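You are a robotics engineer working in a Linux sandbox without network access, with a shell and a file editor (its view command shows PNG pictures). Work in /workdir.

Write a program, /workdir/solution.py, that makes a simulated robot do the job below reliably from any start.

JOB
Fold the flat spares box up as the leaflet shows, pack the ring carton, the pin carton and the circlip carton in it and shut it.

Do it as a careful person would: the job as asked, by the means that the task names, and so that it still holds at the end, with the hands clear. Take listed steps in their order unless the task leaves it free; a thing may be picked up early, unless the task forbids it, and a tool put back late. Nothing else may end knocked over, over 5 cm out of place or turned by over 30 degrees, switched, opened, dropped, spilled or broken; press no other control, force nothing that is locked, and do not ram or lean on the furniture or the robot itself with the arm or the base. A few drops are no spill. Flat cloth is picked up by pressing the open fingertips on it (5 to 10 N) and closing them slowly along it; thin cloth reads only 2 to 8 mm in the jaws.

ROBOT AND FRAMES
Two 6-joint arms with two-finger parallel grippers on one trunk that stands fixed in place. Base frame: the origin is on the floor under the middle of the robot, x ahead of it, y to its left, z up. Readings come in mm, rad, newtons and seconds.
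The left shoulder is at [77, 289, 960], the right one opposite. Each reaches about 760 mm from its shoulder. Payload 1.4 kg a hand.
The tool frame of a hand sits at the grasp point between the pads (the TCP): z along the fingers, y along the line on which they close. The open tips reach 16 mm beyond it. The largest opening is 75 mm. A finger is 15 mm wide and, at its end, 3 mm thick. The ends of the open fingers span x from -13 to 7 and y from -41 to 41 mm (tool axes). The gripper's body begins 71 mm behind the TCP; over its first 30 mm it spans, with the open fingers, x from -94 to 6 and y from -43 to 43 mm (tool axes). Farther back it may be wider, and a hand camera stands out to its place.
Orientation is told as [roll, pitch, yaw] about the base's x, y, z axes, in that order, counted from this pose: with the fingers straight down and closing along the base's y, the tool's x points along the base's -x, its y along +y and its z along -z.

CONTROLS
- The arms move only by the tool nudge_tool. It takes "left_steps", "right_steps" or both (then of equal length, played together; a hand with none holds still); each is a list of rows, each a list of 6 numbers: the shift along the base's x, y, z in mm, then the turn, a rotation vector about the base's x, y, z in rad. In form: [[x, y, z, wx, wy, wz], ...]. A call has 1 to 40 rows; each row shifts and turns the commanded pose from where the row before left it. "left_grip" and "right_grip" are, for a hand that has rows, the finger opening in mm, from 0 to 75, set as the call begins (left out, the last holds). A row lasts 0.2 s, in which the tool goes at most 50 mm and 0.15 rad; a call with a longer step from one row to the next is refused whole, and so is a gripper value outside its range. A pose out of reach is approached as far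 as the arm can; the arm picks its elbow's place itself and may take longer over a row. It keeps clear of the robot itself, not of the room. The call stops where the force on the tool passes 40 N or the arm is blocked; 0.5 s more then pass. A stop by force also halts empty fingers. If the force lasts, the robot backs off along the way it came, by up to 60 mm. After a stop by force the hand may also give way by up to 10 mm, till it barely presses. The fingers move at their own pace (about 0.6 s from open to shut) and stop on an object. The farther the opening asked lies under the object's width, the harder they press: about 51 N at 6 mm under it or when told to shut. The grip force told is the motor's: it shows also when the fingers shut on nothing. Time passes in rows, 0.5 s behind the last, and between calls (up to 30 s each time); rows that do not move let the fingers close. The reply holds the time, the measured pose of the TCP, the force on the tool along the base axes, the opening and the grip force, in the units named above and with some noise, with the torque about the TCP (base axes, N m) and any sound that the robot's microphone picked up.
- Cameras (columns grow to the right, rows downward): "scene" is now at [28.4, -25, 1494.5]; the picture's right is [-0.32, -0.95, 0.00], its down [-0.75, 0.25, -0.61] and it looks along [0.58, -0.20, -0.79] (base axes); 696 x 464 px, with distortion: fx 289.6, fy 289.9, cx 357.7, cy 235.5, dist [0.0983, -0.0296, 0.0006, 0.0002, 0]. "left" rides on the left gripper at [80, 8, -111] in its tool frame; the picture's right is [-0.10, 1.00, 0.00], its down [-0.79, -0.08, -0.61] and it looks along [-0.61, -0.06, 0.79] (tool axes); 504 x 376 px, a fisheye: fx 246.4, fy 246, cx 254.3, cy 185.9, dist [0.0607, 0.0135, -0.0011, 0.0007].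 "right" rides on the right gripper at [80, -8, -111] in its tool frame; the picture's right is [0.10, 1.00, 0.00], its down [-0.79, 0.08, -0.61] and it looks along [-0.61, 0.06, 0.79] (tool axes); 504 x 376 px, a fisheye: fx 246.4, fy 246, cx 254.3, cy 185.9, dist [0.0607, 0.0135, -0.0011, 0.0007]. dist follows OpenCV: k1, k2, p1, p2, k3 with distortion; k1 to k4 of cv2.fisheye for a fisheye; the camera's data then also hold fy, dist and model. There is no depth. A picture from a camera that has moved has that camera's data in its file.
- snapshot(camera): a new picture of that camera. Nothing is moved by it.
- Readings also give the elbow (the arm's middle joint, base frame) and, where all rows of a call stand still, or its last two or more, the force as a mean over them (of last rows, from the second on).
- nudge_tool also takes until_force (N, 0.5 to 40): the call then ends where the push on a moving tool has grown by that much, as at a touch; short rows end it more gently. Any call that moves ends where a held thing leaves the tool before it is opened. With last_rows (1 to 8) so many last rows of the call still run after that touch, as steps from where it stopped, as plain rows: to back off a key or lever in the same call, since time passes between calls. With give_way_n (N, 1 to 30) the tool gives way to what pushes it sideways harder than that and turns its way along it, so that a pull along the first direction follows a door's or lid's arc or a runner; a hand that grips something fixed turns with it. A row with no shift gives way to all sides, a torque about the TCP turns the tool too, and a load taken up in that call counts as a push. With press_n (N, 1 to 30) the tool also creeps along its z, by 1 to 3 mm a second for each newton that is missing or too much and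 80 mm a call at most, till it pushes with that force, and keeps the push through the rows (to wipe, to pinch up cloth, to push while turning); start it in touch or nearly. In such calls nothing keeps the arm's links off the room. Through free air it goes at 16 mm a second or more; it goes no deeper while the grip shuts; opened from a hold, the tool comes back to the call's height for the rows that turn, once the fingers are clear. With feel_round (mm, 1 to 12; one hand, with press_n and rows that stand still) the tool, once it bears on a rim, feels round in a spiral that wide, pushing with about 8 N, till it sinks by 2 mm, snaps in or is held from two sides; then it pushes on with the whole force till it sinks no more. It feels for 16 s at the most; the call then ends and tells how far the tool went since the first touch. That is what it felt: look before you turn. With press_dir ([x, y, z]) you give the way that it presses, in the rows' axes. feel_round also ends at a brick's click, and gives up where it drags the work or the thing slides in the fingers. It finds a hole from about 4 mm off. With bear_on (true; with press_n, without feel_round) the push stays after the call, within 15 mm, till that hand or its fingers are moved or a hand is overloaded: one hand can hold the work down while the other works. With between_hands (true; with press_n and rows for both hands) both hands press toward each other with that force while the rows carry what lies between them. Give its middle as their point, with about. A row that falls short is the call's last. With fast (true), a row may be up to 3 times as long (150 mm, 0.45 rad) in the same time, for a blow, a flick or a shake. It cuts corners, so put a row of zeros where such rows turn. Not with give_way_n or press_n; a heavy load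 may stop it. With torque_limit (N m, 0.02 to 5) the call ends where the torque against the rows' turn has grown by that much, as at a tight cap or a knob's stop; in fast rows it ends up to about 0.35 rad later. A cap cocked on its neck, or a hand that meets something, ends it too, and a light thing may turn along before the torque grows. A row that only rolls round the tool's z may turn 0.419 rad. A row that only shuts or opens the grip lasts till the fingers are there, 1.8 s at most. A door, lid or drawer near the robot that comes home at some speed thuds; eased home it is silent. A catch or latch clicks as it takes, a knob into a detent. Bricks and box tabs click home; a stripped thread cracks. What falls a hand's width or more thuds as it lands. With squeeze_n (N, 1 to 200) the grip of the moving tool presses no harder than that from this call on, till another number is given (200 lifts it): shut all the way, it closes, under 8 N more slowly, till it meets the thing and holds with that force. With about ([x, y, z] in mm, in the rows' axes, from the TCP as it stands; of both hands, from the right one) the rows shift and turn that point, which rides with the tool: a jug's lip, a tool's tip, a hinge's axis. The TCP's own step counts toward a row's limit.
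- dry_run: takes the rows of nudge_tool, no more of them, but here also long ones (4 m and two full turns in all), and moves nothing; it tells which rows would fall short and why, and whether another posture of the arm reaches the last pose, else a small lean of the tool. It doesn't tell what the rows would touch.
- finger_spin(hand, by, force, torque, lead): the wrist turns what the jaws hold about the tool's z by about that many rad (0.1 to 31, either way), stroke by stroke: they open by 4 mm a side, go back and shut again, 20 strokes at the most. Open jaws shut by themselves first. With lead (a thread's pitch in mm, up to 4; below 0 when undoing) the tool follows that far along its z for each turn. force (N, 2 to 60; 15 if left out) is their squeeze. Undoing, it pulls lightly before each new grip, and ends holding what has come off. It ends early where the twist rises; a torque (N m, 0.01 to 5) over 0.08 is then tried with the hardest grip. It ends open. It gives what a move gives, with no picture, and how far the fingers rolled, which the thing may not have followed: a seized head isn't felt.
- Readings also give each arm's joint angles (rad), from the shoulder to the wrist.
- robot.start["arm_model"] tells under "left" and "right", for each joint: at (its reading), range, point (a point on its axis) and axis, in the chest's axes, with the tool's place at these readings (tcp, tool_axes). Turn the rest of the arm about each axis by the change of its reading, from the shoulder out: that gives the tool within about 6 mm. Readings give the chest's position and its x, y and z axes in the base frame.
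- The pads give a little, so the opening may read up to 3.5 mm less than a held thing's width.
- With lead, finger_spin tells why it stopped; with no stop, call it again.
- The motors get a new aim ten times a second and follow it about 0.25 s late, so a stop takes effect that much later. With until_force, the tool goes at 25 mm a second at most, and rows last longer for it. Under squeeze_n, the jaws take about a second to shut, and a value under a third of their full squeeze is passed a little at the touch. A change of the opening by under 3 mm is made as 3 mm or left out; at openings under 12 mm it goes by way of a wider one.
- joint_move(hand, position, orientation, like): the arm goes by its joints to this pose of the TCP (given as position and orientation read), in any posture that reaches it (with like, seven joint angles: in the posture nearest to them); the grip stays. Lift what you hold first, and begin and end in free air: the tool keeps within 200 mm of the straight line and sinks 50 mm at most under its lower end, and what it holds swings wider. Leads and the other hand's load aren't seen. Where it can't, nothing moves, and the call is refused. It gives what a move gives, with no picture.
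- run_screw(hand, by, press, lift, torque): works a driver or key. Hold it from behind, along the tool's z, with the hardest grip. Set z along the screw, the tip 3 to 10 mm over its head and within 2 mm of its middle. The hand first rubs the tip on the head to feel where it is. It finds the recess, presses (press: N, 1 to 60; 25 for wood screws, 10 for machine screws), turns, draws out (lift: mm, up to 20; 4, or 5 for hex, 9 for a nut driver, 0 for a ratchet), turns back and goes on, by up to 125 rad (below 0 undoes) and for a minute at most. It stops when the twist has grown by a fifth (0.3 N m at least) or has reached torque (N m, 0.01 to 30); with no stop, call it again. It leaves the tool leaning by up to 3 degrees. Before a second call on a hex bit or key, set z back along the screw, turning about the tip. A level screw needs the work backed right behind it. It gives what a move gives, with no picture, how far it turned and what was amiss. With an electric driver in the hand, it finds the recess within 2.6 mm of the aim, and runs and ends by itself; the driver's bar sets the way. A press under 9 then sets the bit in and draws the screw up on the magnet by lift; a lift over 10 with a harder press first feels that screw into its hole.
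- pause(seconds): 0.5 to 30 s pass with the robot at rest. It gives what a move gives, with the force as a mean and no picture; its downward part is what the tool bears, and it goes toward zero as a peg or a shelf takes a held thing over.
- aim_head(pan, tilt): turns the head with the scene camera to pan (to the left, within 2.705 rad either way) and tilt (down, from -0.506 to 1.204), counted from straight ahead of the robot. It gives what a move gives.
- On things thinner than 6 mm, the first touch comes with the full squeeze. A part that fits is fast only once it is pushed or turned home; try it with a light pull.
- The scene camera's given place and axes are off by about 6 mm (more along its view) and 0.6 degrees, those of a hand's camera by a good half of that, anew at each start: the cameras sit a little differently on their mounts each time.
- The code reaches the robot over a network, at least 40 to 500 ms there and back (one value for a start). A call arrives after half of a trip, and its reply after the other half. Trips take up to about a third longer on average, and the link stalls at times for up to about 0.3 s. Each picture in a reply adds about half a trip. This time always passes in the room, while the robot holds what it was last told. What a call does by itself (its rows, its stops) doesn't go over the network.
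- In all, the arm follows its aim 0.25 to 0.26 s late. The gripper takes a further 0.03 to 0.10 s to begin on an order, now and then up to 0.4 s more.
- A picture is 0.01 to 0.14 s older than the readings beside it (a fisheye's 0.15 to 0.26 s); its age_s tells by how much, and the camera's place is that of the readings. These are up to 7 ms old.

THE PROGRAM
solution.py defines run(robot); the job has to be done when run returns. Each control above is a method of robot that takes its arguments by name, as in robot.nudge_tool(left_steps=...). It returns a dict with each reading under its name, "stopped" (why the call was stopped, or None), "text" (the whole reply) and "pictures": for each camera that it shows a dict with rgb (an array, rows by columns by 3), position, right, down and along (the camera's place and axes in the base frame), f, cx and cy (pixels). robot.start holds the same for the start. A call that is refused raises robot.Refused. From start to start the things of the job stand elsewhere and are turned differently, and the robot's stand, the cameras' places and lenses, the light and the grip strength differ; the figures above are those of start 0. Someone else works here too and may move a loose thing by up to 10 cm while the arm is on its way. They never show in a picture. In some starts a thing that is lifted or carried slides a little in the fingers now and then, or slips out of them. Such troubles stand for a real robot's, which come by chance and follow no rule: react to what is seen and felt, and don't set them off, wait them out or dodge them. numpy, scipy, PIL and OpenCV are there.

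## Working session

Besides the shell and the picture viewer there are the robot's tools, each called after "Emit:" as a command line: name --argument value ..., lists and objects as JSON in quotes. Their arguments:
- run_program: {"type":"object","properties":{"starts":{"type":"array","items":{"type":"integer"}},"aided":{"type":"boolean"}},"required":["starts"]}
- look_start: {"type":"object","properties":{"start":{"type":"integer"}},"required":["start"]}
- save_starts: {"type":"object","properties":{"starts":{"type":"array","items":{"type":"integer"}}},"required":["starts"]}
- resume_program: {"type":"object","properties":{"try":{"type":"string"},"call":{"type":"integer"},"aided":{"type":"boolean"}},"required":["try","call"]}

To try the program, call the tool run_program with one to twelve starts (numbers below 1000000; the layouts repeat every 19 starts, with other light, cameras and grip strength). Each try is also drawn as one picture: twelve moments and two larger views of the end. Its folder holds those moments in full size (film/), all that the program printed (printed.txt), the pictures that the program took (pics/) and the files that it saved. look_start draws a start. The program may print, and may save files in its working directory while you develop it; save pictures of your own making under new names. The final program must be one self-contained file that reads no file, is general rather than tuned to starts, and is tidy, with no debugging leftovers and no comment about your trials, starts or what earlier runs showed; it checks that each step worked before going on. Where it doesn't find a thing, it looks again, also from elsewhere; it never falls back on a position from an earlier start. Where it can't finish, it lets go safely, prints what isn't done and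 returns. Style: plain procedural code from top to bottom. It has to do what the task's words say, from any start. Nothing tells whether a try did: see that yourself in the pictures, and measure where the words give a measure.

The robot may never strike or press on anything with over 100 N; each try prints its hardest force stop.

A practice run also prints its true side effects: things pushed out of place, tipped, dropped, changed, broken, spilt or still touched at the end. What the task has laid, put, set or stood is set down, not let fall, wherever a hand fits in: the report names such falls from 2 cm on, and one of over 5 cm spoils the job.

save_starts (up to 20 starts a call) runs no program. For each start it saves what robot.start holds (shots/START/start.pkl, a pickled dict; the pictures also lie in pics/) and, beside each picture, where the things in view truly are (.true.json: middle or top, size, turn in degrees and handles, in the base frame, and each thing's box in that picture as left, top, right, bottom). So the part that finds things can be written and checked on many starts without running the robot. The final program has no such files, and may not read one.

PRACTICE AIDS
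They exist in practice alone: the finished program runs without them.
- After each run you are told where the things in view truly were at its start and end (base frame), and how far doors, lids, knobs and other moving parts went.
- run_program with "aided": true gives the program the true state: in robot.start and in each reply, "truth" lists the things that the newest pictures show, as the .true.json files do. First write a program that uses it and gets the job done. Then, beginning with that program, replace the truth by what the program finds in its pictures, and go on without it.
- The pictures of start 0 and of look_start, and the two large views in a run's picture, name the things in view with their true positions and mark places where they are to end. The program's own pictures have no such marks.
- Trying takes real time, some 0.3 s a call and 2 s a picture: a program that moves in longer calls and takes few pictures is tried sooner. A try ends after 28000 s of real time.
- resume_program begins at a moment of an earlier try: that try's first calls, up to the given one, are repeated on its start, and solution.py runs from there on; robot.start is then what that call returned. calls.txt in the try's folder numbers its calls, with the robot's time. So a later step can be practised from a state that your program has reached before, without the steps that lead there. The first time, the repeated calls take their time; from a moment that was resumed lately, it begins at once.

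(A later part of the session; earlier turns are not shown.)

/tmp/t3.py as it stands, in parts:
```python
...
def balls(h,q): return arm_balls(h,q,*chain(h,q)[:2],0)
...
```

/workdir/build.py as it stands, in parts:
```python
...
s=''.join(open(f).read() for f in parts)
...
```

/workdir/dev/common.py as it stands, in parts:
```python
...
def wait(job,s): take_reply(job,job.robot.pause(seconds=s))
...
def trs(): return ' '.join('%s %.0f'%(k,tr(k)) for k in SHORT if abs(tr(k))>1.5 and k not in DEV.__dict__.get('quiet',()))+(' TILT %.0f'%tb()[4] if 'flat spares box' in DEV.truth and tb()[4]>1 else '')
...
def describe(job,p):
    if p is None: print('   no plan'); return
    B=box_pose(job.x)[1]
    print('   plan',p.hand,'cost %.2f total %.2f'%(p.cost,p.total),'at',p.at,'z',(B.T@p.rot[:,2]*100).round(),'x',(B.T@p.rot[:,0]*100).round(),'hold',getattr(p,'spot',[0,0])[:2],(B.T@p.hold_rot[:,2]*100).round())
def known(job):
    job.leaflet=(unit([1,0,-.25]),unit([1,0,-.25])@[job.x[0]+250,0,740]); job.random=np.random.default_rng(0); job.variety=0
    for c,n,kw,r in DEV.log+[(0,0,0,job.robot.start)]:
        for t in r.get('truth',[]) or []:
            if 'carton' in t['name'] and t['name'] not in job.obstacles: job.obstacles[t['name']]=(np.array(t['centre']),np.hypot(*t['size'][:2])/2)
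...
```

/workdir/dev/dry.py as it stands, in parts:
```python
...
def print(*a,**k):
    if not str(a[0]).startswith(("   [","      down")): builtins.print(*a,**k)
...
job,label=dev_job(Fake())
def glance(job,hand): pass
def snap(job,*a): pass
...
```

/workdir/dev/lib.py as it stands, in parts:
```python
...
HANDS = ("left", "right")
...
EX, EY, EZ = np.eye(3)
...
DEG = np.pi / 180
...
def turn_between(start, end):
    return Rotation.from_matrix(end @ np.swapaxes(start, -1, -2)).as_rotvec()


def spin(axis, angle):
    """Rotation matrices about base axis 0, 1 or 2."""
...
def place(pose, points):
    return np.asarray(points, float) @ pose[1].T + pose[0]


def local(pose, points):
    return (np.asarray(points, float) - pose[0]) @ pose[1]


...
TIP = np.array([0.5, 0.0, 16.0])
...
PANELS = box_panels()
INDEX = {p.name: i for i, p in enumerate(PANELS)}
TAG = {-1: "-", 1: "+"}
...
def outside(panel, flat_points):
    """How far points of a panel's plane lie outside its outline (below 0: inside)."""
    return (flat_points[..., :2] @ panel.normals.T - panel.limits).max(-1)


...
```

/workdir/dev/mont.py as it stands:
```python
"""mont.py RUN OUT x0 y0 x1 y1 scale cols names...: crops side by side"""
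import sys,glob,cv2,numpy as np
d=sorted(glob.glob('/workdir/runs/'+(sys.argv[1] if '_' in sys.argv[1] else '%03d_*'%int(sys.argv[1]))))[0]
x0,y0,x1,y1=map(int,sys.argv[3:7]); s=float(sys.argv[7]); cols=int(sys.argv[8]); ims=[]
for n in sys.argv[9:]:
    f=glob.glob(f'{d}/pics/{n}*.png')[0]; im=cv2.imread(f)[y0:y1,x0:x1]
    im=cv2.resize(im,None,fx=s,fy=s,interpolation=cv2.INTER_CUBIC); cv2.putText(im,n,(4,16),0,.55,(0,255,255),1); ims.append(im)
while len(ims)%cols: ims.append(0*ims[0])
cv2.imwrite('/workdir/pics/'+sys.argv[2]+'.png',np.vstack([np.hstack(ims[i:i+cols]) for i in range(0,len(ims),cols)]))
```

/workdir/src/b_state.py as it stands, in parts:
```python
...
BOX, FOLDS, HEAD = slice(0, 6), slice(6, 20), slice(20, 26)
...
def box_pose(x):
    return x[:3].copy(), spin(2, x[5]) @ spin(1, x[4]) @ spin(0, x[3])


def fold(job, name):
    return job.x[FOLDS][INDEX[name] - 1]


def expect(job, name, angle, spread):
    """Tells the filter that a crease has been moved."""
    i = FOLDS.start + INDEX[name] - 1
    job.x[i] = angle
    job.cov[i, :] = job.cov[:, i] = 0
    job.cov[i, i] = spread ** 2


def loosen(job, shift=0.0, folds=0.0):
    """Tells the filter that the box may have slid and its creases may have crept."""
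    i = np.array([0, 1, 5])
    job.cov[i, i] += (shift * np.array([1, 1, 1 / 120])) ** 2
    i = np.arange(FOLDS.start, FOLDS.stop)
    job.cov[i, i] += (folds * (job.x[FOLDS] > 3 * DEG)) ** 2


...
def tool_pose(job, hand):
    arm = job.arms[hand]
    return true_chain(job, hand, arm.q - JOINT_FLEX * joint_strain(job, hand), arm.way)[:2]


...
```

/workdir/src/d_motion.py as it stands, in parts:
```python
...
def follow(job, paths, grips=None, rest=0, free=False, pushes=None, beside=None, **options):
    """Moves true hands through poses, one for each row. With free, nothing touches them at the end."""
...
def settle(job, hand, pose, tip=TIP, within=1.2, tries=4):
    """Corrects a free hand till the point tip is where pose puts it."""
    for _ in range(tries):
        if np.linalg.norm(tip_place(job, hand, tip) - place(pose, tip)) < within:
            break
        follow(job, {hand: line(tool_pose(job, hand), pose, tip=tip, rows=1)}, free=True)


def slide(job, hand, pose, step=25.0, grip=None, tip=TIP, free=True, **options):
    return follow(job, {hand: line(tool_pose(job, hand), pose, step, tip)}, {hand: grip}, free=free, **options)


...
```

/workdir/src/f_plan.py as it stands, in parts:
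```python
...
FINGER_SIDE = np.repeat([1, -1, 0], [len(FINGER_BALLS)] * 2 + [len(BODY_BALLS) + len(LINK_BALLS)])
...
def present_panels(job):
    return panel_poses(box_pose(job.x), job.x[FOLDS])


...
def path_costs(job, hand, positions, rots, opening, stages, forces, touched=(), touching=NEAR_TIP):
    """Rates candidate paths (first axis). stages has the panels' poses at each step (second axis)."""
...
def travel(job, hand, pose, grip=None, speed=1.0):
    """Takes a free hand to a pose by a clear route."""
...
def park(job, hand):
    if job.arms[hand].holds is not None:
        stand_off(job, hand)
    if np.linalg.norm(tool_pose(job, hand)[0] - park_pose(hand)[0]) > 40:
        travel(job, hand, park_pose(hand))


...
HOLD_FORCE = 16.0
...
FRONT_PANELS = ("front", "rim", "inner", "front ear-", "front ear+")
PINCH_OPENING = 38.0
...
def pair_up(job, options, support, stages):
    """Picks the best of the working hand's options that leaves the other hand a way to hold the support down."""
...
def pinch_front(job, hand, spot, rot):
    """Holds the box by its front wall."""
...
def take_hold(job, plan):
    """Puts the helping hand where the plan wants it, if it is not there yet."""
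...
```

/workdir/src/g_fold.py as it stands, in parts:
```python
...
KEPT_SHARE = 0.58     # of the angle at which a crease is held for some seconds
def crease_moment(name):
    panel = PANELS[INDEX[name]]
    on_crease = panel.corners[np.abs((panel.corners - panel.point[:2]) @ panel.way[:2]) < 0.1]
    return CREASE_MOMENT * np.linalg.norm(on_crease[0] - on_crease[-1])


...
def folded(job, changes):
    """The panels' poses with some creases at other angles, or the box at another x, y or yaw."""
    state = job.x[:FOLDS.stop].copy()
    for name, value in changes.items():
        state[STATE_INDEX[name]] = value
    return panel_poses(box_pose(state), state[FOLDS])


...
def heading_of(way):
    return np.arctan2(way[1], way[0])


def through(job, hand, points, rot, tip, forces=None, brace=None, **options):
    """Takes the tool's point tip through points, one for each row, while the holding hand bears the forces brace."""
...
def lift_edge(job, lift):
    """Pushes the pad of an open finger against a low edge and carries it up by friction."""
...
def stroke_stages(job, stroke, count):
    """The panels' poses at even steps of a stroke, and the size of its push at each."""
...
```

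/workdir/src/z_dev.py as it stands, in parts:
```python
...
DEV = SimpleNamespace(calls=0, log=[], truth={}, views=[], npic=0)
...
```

```bash
cd /workdir && cat > dev/y6.py <<'E'
def grip_frames(spot, outward, slants, flips=(1, -1)):
    """Tool poses in a panel's frame whose fingertips reach to spot from outside."""
    rots = []
    for slant in slants:
        z = -spin(2, slant * DEG) @ outward
        rots += [np.column_stack([np.cross(flip * EZ, z), flip * EZ, z]) for flip in flips]
    rots = np.array(rots)
    return np.array([*spot, 0]) - rots @ TIP, rots

def grip_path(stages, name, frames):
    poses = [stage[INDEX[name]] for stage in stages]
    return (np.stack([place(pose, frames[0]) for pose in poses], 1), np.stack([pose[1] @ frames[1] for pose in poses], 1))

def crease_angle(poses, k):
    panel = PANELS[k]
    way = poses[panel.parent][1].T @ poses[k][1] @ panel.way
    return np.arctan2(way[2], way @ panel.way)

def bending_wrench(job, poses, name, point):
    """Force and moment at a point of a panel that hold the creases between it and the floor at their angles."""
    rows, moments = [], []
    for k in PANELS[INDEX[name]].line:
        panel, rest = PANELS[k], job.x[FOLDS][k - 1]
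        axis = poses[k][1] @ panel.axis
        rows.append(np.r_[np.cross(axis, point - place(poses[k], panel.point)), 150 * axis])
        moments.append(crease_moment(panel.name) * np.clip((crease_angle(poses, k) - rest) / max(13 * DEG, 0.9 * rest), -1, 1))
    return np.linalg.lstsq(np.array(rows), moments, rcond=0.02)[0] * [1, 1, 1, 150, 150, 150]

def grip_wrenches(job, stages, name, spot):
    return np.array([bending_wrench(job, poses, name, place(poses[INDEX[name]], [*spot, 0])) for poses in stages])

def plan_grip(job, move):
    options = []
    for keys in move.ways:
        stroke = SimpleNamespace(keys=keys, pushes=[0] * len(keys))
        stages = stroke_stages(job, stroke, 7)[0]
        for spot, outward, slants in move.grips:
            frames = grip_frames(spot, outward, slants)
            positions, rots = grip_path(stages, move.panel, frames)
            positions = np.concatenate([positions[:, :1] - move.approach * rots[:, :1, :, 2], positions], 1)
            rots = np.concatenate([rots[:, :1], rots], 1)
            wrenches = grip_wrenches(job, stages[:1] + stages, move.panel, spot)
            for hand in HANDS:
                rated = path_costs(job, hand, positions, rots, 3, stages[:1] + stages, wrenches, [move.panel] + move.touched, FINGER_SIDE != 0)
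                for i in range(len(rated.keep)):
                    k = rated.keep[i]
                    options.append(SimpleNamespace(hand=hand, cost=rated.costs[i] + (1 + rots[k, :, 2, 2]).max(), balls=rated.balls[i], aimed=rated.aimed[i], rot=rots[k, 0], place=spot,
                        frame=(frames[0][k:k+1], frames[1][k:k+1]), stroke=stroke, at=(spot, slants[k // 2], k % 2, {n: round(a / DEG) for n, a in keys[-1].items()}),
                        points=positions[k] + rots[k] @ TIP, forces=wrenches[:, :3]))
    return pair_up(job, options, move.support, stages)

def turn_gripped(job, plan, move):
    hand = plan.hand
    stages = stroke_stages(job, plan.stroke, 30)[0]
    positions, rots = (a[0] for a in grip_path(stages, move.panel, plan.frame))
    wrenches = grip_wrenches(job, stages, move.panel, plan.place)
    follow(job, {hand: (positions[:1], rots[:1])}, {hand: 0}, rest=5, squeeze_n=25)
    print('   grip', job.reply[hand + '_grip_width'], trs()); snap(job, hand)
    for part in np.array_split(np.arange(30), 3):
        follow(job, {hand: (positions[part], rots[part])}, pushes={hand: wrenches[part]})
        print('   ', (tool_pose(job, hand)[0] - positions[part[-1]]) @ box_pose(job.x)[1], turn_between(rots[part[-1]], tool_pose(job, hand)[1]) @ box_pose(job.x)[1] / DEG, job.reply[hand + '_grip_width'], trs())
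    wait(job, 3); snap(job, hand, 'scene'); print('   held', trs())
    last = plan.stroke.keys[-1]; rest = {n: max(plan.stroke.keys[0][n], KEPT_SHARE * max(key[n] for key in plan.stroke.keys)) for n in last}
    stages = stroke_stages(job, SimpleNamespace(keys=[last, rest], pushes=[0, 0]), 12)[0]
    positions, rots = (a[0] for a in grip_path(stages, move.panel, plan.frame))
    follow(job, {hand: (positions, rots)}, pushes={hand: np.linspace(0.8, 0, 12)[:, None] * wrenches[-1]}); print('   back', trs())
    follow(job, {hand: (positions[-1:], rots[-1:])}, {hand: 26}, rest=2, squeeze_n=200)
    slide(job, hand, (positions[-1] - (move.approach + 5) * rots[-1][:, 2], rots[-1]), 12); glance(job, hand)

def grip_turn(job, move):
    plan = plan_grip(job, move); describe(job, plan); hand = plan.hand
    take_hold(job, plan)
    for last in (0, 1):
        plan.stroke.keys[0] = {n: fold(job, n) for n in plan.stroke.keys[0]}
        positions, rots = (a[0] for a in grip_path([present_panels(job)], move.panel, plan.frame))
        if not last:
            travel(job, hand, (positions[0] - move.approach * rots[0][:, 2], rots[0]), 45); glance(job, hand)
    slide(job, hand, (positions[0], rots[0]), 10); settle(job, hand, (positions[0], rots[0]))
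    turn_gripped(job, plan, move)

def lidset(job):
    known(job)
    lift_edge(job, SimpleNamespace(crease='lid', panel='flap', spots=[np.array([u, 292.]) for u in (0, -40, 40)], rise=40 * DEG, support='floor', giving={'back': 7 * DEG, 'flap': 4 * DEG}, stride=45))

def lidlift(job):
    K = lambda b, l: dict(back=b * DEG, lid=l * DEG)
    move = SimpleNamespace(panel='lid', ways=[[K(10, 42), K(50, 32), K(88, l)] for l in (12, 4)], grips=[(np.array([u, 234.]), EY, [-30, -15, 0, 15, 30]) for u in (-40, 0, 40)], touched=['flap'], approach=20, support='floor')
    plan = plan_grip(job, move); describe(job, plan); hand = plan.hand
    take_hold(job, plan)
    for last in (0, 1):
        stages = stroke_stages(job, SimpleNamespace(keys=[{n: fold(job, n) for n in ('back', 'lid')}, plan.stroke.keys[0]], pushes=[0, 0]), 12)[0]
        edge = np.array([place(poses[INDEX['flap']], [plan.place[0], 292, 0]) for poses in stages])
        end, rot = (a[0, 0] for a in grip_path(stages[-1:], 'lid', plan.frame))
        normal = stages[-1][INDEX['lid']][1][:, 2]
        path = end + edge - edge[-1] + np.interp(np.arange(12), [0, 2, 8, 11], [8, 22, 22, 0])[:, None] * normal - np.interp(np.arange(12), [0, 3, 9], [34, 34, 0])[:, None] * rot[:, 2]
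        if not last:
            travel(job, hand, (path[0] - 40 * rot[:, 2], rot), 48); glance(job, hand)
    slide(job, hand, (path[0], rot), 12)
    through(job, hand, path[1:10], rot, np.zeros(3), np.minimum(np.arange(9) / 3, 1)[:, None] * 0.9 * normal); print('   scooped', trs())
    turn_gripped(job, plan, move)

def shift_box(job, x, y, yaw):
    park(job, 'left')
    options = []
    def stages(n): return [folded(job, dict(zip(('x', 'y', 'yaw'), p))) for p in np.linspace(job.x[[0, 1, 5]], [x, y, yaw], n)]
    for u in (-40, 0, 40):
        frames = grip_frames(np.array([u, -96.]), -EY, np.arange(-40, 41, 10)); frames = frames[0] + 3 * EZ, frames[1]
        positions, rots = grip_path(stages(4), 'front', frames)
        for hand in HANDS[1:]:
            rated = path_costs(job, hand, positions, rots, PINCH_OPENING, stages(4), np.zeros(3), FRONT_PANELS, FINGER_SIDE != 0)
            options += [SimpleNamespace(hand=hand, cost=rated.costs[i] + 1 + rots[k, 0, 2, 2], rot=rots[k, 0], u=u) for i, k in enumerate(rated.keep)]
    plan = min(options, key=lambda o: o.cost); hand = plan.hand; print('   shift', hand, plan.cost, plan.u)
    pinch_front(job, hand, np.array([plan.u, -68, 24.]), plan.rot)
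    tool = tool_pose(job, hand); box = box_pose(job.x); held = local(box, tool[0]), box[1].T @ tool[1]
    poses = [s[0] for s in stages(16)][1:]
    follow(job, {hand: (np.array([place(p, held[0]) for p in poses]), np.array([p[1] @ held[1] for p in poses]))}, free=True)
    tool = tool_pose(job, hand); rot = tool[1] @ held[1].T; p = tool[0] - rot @ held[0]
    job.x[[0, 1, 5]] = p[0], p[1], heading_of(rot[:, 0]); loosen(job, 4)
    through(job, hand, [tool[0] - EZ] * 4, tool[1], np.zeros(3), np.outer([0.1, 0.2, 0.35, 0.5], -HOLD_FORCE * EZ)); job.arms[hand].hold_aim = job.arms[hand].aim.copy()
    glance(job, hand)
def wing(job, s):
    name = 'wing' + TAG[s]; b, l, w = fold(job, 'back'), fold(job, 'lid'), fold(job, name)
    ways = [[{'back': b, name: w}, {'back': b + t * DEG, name: w + 40 * DEG}, {'back': b + t * DEG, name: 148 * DEG}] for t in (0, -15, 15)]
    grip_turn(job, SimpleNamespace(panel=name, ways=ways, grips=[(np.array([s * 117, 219.]), EY, [-s * a for a in (-10, 0, 10, 20, 30)])], touched=['lid', '~flap'], approach=45, support='front'))
def flap(job):
    b, l, w = fold(job, 'back'), fold(job, 'lid'), fold(job, 'flap')
    ways = [[{'back': b, 'lid': l, 'flap': w}, {'back': 25 * DEG, 'lid': 10 * DEG, 'flap': 70 * DEG}, {'back': t * DEG, 'lid': 5 * DEG, 'flap': 120 * DEG}] for t in (20,)]
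    grip_turn(job, SimpleNamespace(panel='flap', ways=ways, grips=[(np.array([u, 272.]), EY, [-30, -15, 0, 15, 30]) for u in (-20, 0, 20)], touched=[], approach=45, support='front'))
VERBOSE = False
DEV_STEPS = [('lidset', lidset), ('lidlift', lidlift), ('turn', lambda job: shift_box(job, 425, 130, 50 * DEG)), ('wingm', lambda job: wing(job, -1)), ('wingp', lambda job: wing(job, 1))]
DEV.quiet = 's- s+ fe- fe+ fr rim in be- be+'.split()
E
cat > /tmp/d1.py <<'E'
def b(job): expect(job,'back',50*DEG,.01); expect(job,'lid',22*DEG,.01)
def c(job): expect(job,'wing-',85*DEG,.01)
S=DEV_STEPS; S.insert(2,('b',b)); S.insert(5,('c',c))
E
./build.py y6 057_start4 lidlift && python3 dev/dry.py "$(cat /tmp/d1.py)" 2>&1 | grep -v '^    \[\|opt' | tail -40
```

```text
resume 057_start4 call 365
--- lidlift
   plan left cost 0.38 total 3.03 at (array([-40., 234.]), 15, np.int64(1), {'back': 88, 'lid': 4}) z [ 26. -59. -76.] x [-97. -16. -20.] hold [-32.  20.] [-21.  40. -89.]
   scooped 
   grip 8 
   held 
   back 
--- b
--- turn
   shift right 0.1855161460459186 0
--- wingm
   plan left cost 0.12 total 0.58 at (array([-117.,  219.]), -10, np.int64(0), {'back': 50, 'wing-': 148}) z [-17. -30. -94.] x [ 98.  -5. -17.] hold [-50. -68.] [ 34.  -0. -94.]
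   grip 8 
   held 
   back 
--- c
--- wingp
   plan left cost 0.05 total 0.51 at (array([117., 219.]), 0, np.int64(1), {'back': 50, 'wing+': 148}) z [ -0. -31. -95.] x [-100.    0.   -0.] hold [-50. -68.] [ 34.  -0. -94.]
   grip 8 
   held 
   back 
```

Emit:
resume_program --try "057_start4" --call 365 --aided true

```text
start 4: the program ran to its end; ended at 903 s after 64 calls; force stops 0; side effects: kit box front is still touched; kit box inner is still touched; picture: runs/058_start4/film.png
truly, at the start (base frame, mm): flat spares box middle [372.0, 136.0, 741.0], turned 2.0 degrees; ring carton middle [448.0, -132.0, 749.0], turned 167.0 degrees; flat spares box inside top [372.0, 137.0, 743.0], turned 2.0 degrees; pin carton middle [535.0, -189.0, 750.0], turned -83.0 degrees; circlip carton middle [525.0, -75.0, 749.0], turned -74.0 degrees; flat spares box left side middle [251.0, 132.0, 741.0], turned to 0.0 degrees (shut 90.0, open 0.0); flat spares box left front ear middle [255.0, 34.0, 741.0], turned to -0.0 degrees (shut 90.0, open 0.0); flat spares box front wall middle [375.0, 40.0, 741.0], turned to -0.0 degrees (shut 90.0, open 0.0); flat spares box wall top middle [376.0, 13.0, 741.0], turned to -0.0 degrees (shut 90.0, open 0.0); flat spares box inner wall middle [377.0, -14.0, 741.0], turned to -0.0 degrees (shut 90.0, open 0.0); flat spares box left back ear middle [248.0, 227.0, 741.0], turned to 0.0 degrees (shut 90.0, open 0.0); flat spares box back wall middle [369.0, 231.0, 741.0], turned to -0.0 degrees (shut 90.0, open 0.0); flat spares box right side middle [492.0, 140.0, 741.0], turned to 0.0 degrees (shut 90.0, open 0.0); flat spares box right front ear middle [496.0, 42.0, 741.0], turned to -0.0 degrees (shut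 90.0, open 0.0); flat spares box right back ear middle [489.0, 235.0, 741.0], turned to 0.0 degrees (shut 90.0, open 0.0); flat spares box left lid wing middle [255.0, 321.0, 741.0], turned to 0.0 degrees (shut 90.0, open 0.0)
truly, at the end (base frame, mm): flat spares box middle [419.0, 138.0, 742.0], turned 51.0 degrees; ring carton middle [448.0, -132.0, 749.0], turned 167.0 degrees; flat spares box inside top [418.0, 139.0, 744.0], turned 51.0 degrees; pin carton middle [535.0, -189.0, 750.0], turned -83.0 degrees; circlip carton middle [525.0, -75.0, 749.0], turned -74.0 degrees; flat spares box wall top middle [473.0, 95.0, 790.0], turned to 82.1 degrees (shut 90.0, open 0.0); flat spares box inner wall middle [470.0, 97.0, 767.0], turned to 98.4 degrees (shut 90.0, open 0.0); flat spares box front wall middle [475.0, 93.0, 766.0], turned to 89.6 degrees (shut 90.0, open 0.0); flat spares box left front ear middle [430.0, 42.0, 766.0], turned to 89.6 degrees (shut 90.0, open 0.0); flat spares box lid flap middle [268.0, 262.0, 898.0], turned to -7.3 degrees (shut 90.0, open 0.0); flat spares box right lid wing middle [376.0, 295.0, 841.0], turned to 84.5 degrees (shut 90.0, open 0.0); flat spares box left side middle [358.0, 63.0, 766.0], turned to 88.8 degrees (shut 90.0, open 0.0); flat spares box right side middle [481.0, 213.0, 766.0], turned to 88.8 degrees (shut 90.0, open 0.0); flat spares box lid middle [306.0, 231.0, 828.0], turned to 17.7 degrees (shut 90.0, open 0.0); flat spares box left back ear middle [323.0, 127.0, 768.0], turned to 91.0 degrees (shut 90.0, open 0.0); flat spares box right back ear middle [411.0, 235.0, 768.0], turned to 89.7 degrees (shut 90.0, open 0.0)
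truly, parts that move: flat spares box left side turns from 90 (shut) to 0 (open) degrees: 0 at the start, 0 to 88.8 on the way, 88.8 at the end; flat spares box left front ear turns from 90 (shut) to 0 (open) degrees: -0 at the start, -0 to 89.9 on the way, 89.6 at the end; flat spares box front wall turns from 90 (shut) to 0 (open) degrees: -0 at the start, -0 to 90 on the way, 89.6 at the end; flat spares box wall top turns from 90 (shut) to 0 (open) degrees: -0 at the start, -0 to 82.1 on the way, 82.1 at the end; flat spares box inner wall turns from 90 (shut) to 0 (open) degrees: -0 at the start, -0 to 99.2 on the way, 98.4 at the end; flat spares box left back ear turns from 90 (shut) to 0 (open) degrees: 0 at the start, 0 to 91.3 on the way, 91 at the end; flat spares box back wall turns from 90 (shut) to 0 (open) degrees: -0 at the start, -0 to 90.5 on the way, 37.9 at the end; flat spares box right side turns from 90 (shut) to 0 (open) degrees: 0 at the start, 0 to 88.8 on the way, 88.8 at the end
```

```bash
cd /workdir && ./p "" 200 | grep -v opt
```

```text
== 058_start4
--- lidlift at call 365, clock 786
   plan left cost 0.38 total 3.03 at (array([-40., 234.]), 15, np.int64(1), {'back': 88, 'lid': 4}) z [ 26. -59. -76.] x [-97. -16. -20.] hold [-32.  20.] [-21.  40. -89.]
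 370 l 0.89/196 box 378 130 740.9 y1.2 (371 135 y2) 
   scooped bk 6 lid 37
   grip 16.6 bk 8 lid 41
    [ 0.3  2.7 -4. ] [ 0.6 -0.1 -0.3] 2.4 bk 27 lid 43
    [ 0.6  1.8 -1.4] [ 0.5 -0.3 -0.4] 2.4 bk 52 lid 34
    [ -0.1 -15.4   1.9] [-4.3  0.  -1.9] 4.8 bk 90 lid 7 flp -7
   held bk 90 lid 8 flp -7
   back bk 56 lid 36
 384 l 0.90/119 box 377 131 740.8 y0.5 (371 135 y2) bk 59 lid 28
--- turn at call 384, clock 821
   shift right 0.20688107415475254 0
 388 r 0.98/186 box 380 132 740.6 y1.0 (371 135 y2) bk 43 lid 20
 394 r 0.97/103 box 423 130 740.5 y49.9 (415 137 y51) bk 42 lid 20
--- wingm at call 394, clock 841
   plan left cost 0.82 total 0.85 at (array([-117.,  219.]), -10, np.int64(0), {'back': 57, 'wing-': 148}) z [-17. -47. -87.] x [ 98.  -8. -15.] hold [  0. -68.] [0. 0. 0.]
 396 l 0.88/91 box 424 131 740.4 y49.9 (415 138 y51) lid 20
   grip 13.2 lid 20
    [-0.2  0.8  0.9] [ 0.1 -0.1 -1.3] 2.4 bk 58 lid 19 w- 44
    [-1.6  0.2  1.1] [ 0.  -0.1 -1. ] 2.4 bk 58 lid 19 w- 95
    [-8.6 -0.4  1.4] [ 0.   0.3 -5.2] 3.6 bk 57 lid 14 flp -19 w- 137
   held bk 57 lid 14 flp -19 w- 137
   back bk 57 lid 14 flp -7 w- 86
   [410] left hand out of reach, approached as far as the arm can: row 4 (row 4: the arm would meet the robot's body; short by 10.0 mm and 0.0 rad)
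 411 l 0.99/71 box 423 131 740.6 y50.8 (418 137 y52) lid 14 flp -7 w- 79
--- wingp at call 411, clock 873
   plan left cost 0.16 total 0.16 at (array([117., 219.]), 0, np.int64(1), {'back': 43, 'wing+': 148}) z [  0. -55. -84.] x [-100.    0.   -0.] hold [  0. -68.] [0. 0. 0.]
 413 l 0.66/79 box 426 130 740.7 y50.4 (418 137 y51) lid 14 flp -7
   grip 12.5 lid 14 flp -7
    [ 2.5 -1.8  0.9] [-0.   0.1  0.8] 2.4 lid 14 flp -7 w+ 45
    [-1.8 -0.8  0.4] [0.2 0.9 0.7] 2.4 lid 16 flp -7 w+ 96
    [-3.   1.2 -1.3] [0.6 1.7 1.1] 2.4 lid 16 flp -15 w+ 146
   held bk 40 lid 16 flp -16 w+ 147
   back bk 38 lid 18 flp -7 w+ 87
 429 l 0.68/144 box 422 133 740.6 y50.9 (419 138 y51) lid 18 flp -7 w+ 84
--- end at call 429, clock 903
```

```bash
cd /workdir && ls runs/058_start4/pics | tail -8 && python3 dev/mont.py 058 m1 0 0 696 464 1 2 $(ls runs/058_start4/pics | grep scene.png | tail -2 | sed 's/.png//') 
```

```text
481_left.json
481_left.png
486_left.json
486_left.png
487_scene.json
487_scene.png
491_left.json
491_left.png
```

View /workdir/runs/058_start4/film.png

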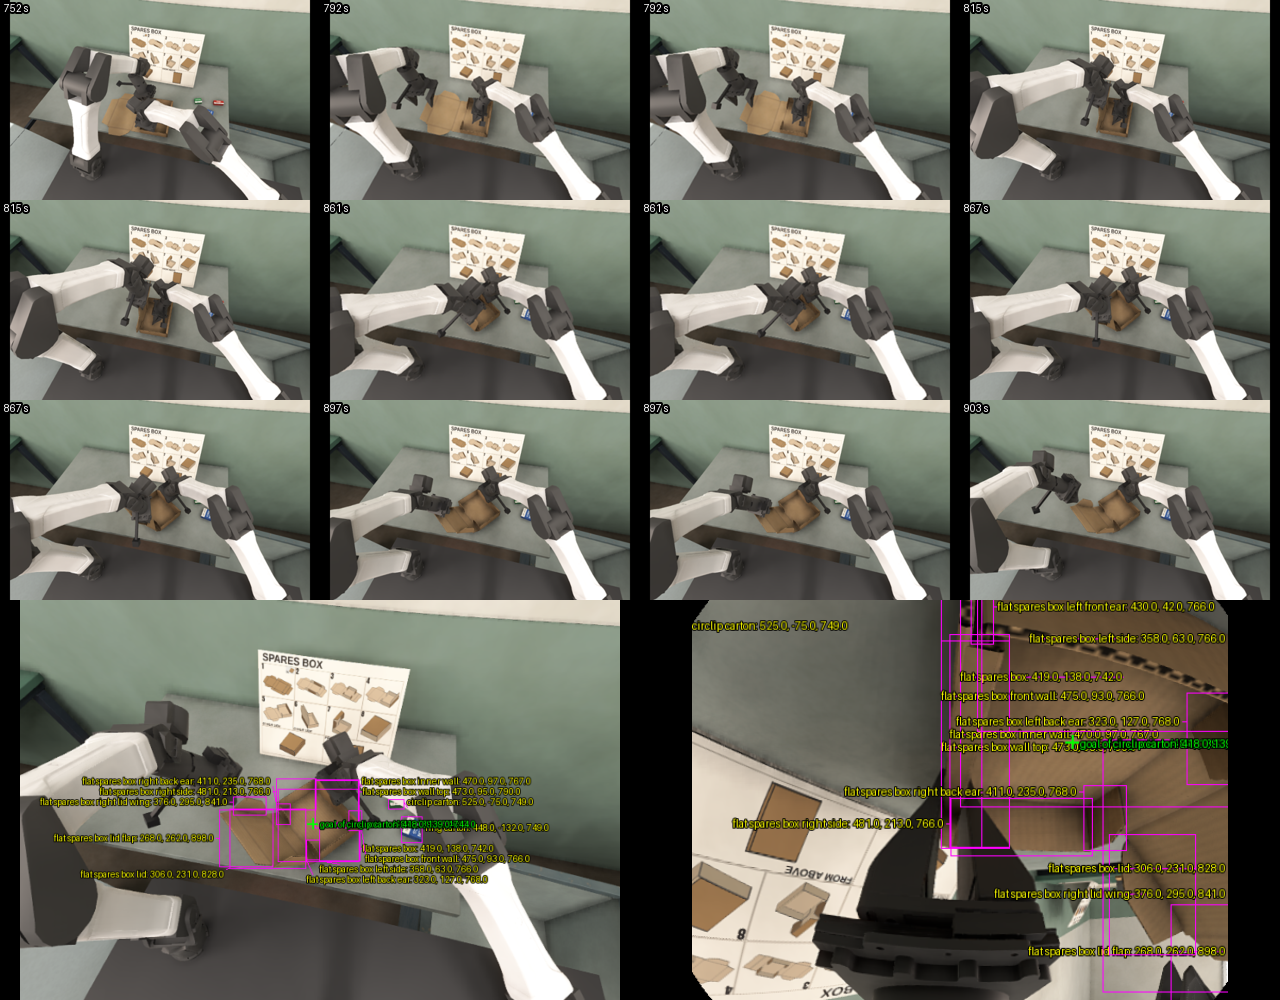

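```bash
cd /workdir && ls && wc -l src/*.py dev/*.py && cat build.py && cat p
```

```text
build.py
dev
p
pics
runs
shots
solution.py
src
start0
   287 src/a_base.py
   178 src/b_state.py
   253 src/c_vision.py
   156 src/d_motion.py
    79 src/e_survey.py
   375 src/f_plan.py
   343 src/g_fold.py
    98 src/z_dev.py
    26 dev/bodyfit.py
    14 dev/bodyfit2.py
    16 dev/calls.py
    30 dev/common.py
    52 dev/dry.py
    40 dev/errfit.py
    40 dev/exp1.py
    35 dev/exp2.py
    23 dev/exp3.py
    18 dev/fing.py
    61 dev/flatfit.py
    37 dev/geo.py
    32 dev/kin.py
    21 dev/lagfit.py
    23 dev/leads.py
   936 dev/lib.py
     9 dev/mont.py
    17 dev/offline.py
    15 dev/rect.py
    16 dev/refine.py
     9 dev/scan.py
    41 dev/sil.py
    25 dev/stiff.py
    13 dev/top.py
    32 dev/x1.py
    37 dev/x2.py
    29 dev/x3.py
    43 dev/x4.py
    16 dev/x5.py
    44 dev/x6.py
    24 dev/x7.py
     7 dev/x8.py
    33 dev/x9.py
    11 dev/y1.py
    20 dev/y2.py
     7 dev/y3.py
    55 dev/y4.py
   133 dev/y5.py
   131 dev/y6.py
  3940 total
#!/usr/bin/env python3
"""build.py EXPERIMENT [RUN LABEL]: joins src/*.py and a dev script into solution.py"""
import sys,glob,base64,pickle
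parts=[f for f in sorted(glob.glob('/workdir/src/[a-y]_*.py'))]
s=''.join(open(f).read() for f in parts)
if sys.argv[1]!='final':
    res='None'
    if len(sys.argv)>2:
        d=sorted(glob.glob('/workdir/runs/'+(sys.argv[2] if '_' in sys.argv[2] else '%03d_*'%int(sys.argv[2]))))[0]
        b=open(f'{d}/ckpt_{sys.argv[3]}.pkl','rb').read()
        res=repr((sys.argv[4] if len(sys.argv)>4 else sys.argv[3],base64.b64encode(b).decode())); print('resume',d.split('/')[-1],'call',pickle.loads(b)[0])
    s+='\n\nRESUME = '+res+'\n'+open('/workdir/src/z_dev.py').read()+open('/workdir/dev/common.py').read()+'\n\n'+open(f'/workdir/dev/{sys.argv[1]}.py').read()
open('/workdir/solution.py','w').write(s.rstrip()+'\n')
compile(s,'solution.py','exec')
import os,builtins,dis,types
os.makedirs('/tmp/chk',exist_ok=True); os.chdir('/tmp/chk'); g={'__name__':'x'}; code=compile(s,'solution.py','exec'); exec(code,g)
def names(c):
    for i in dis.get_instructions(c):
        if i.opname=='LOAD_GLOBAL' and i.argval not in g and not hasattr(builtins,i.argval): print('UNDEFINED',i.argval,'in',c.co_name)
    for k in c.co_consts:
        if isinstance(k,types.CodeType): names(k)
names(code)
#!/bin/bash
n=${1:-$(ls /workdir/runs | tail -1 | cut -c1-3)}
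for d in /workdir/runs/${n}*; do echo "== $(basename $d)"; grep -v '^$' $d/out.txt | grep -E "${3:-.}" | cut -c1-${2:-230}; done
```

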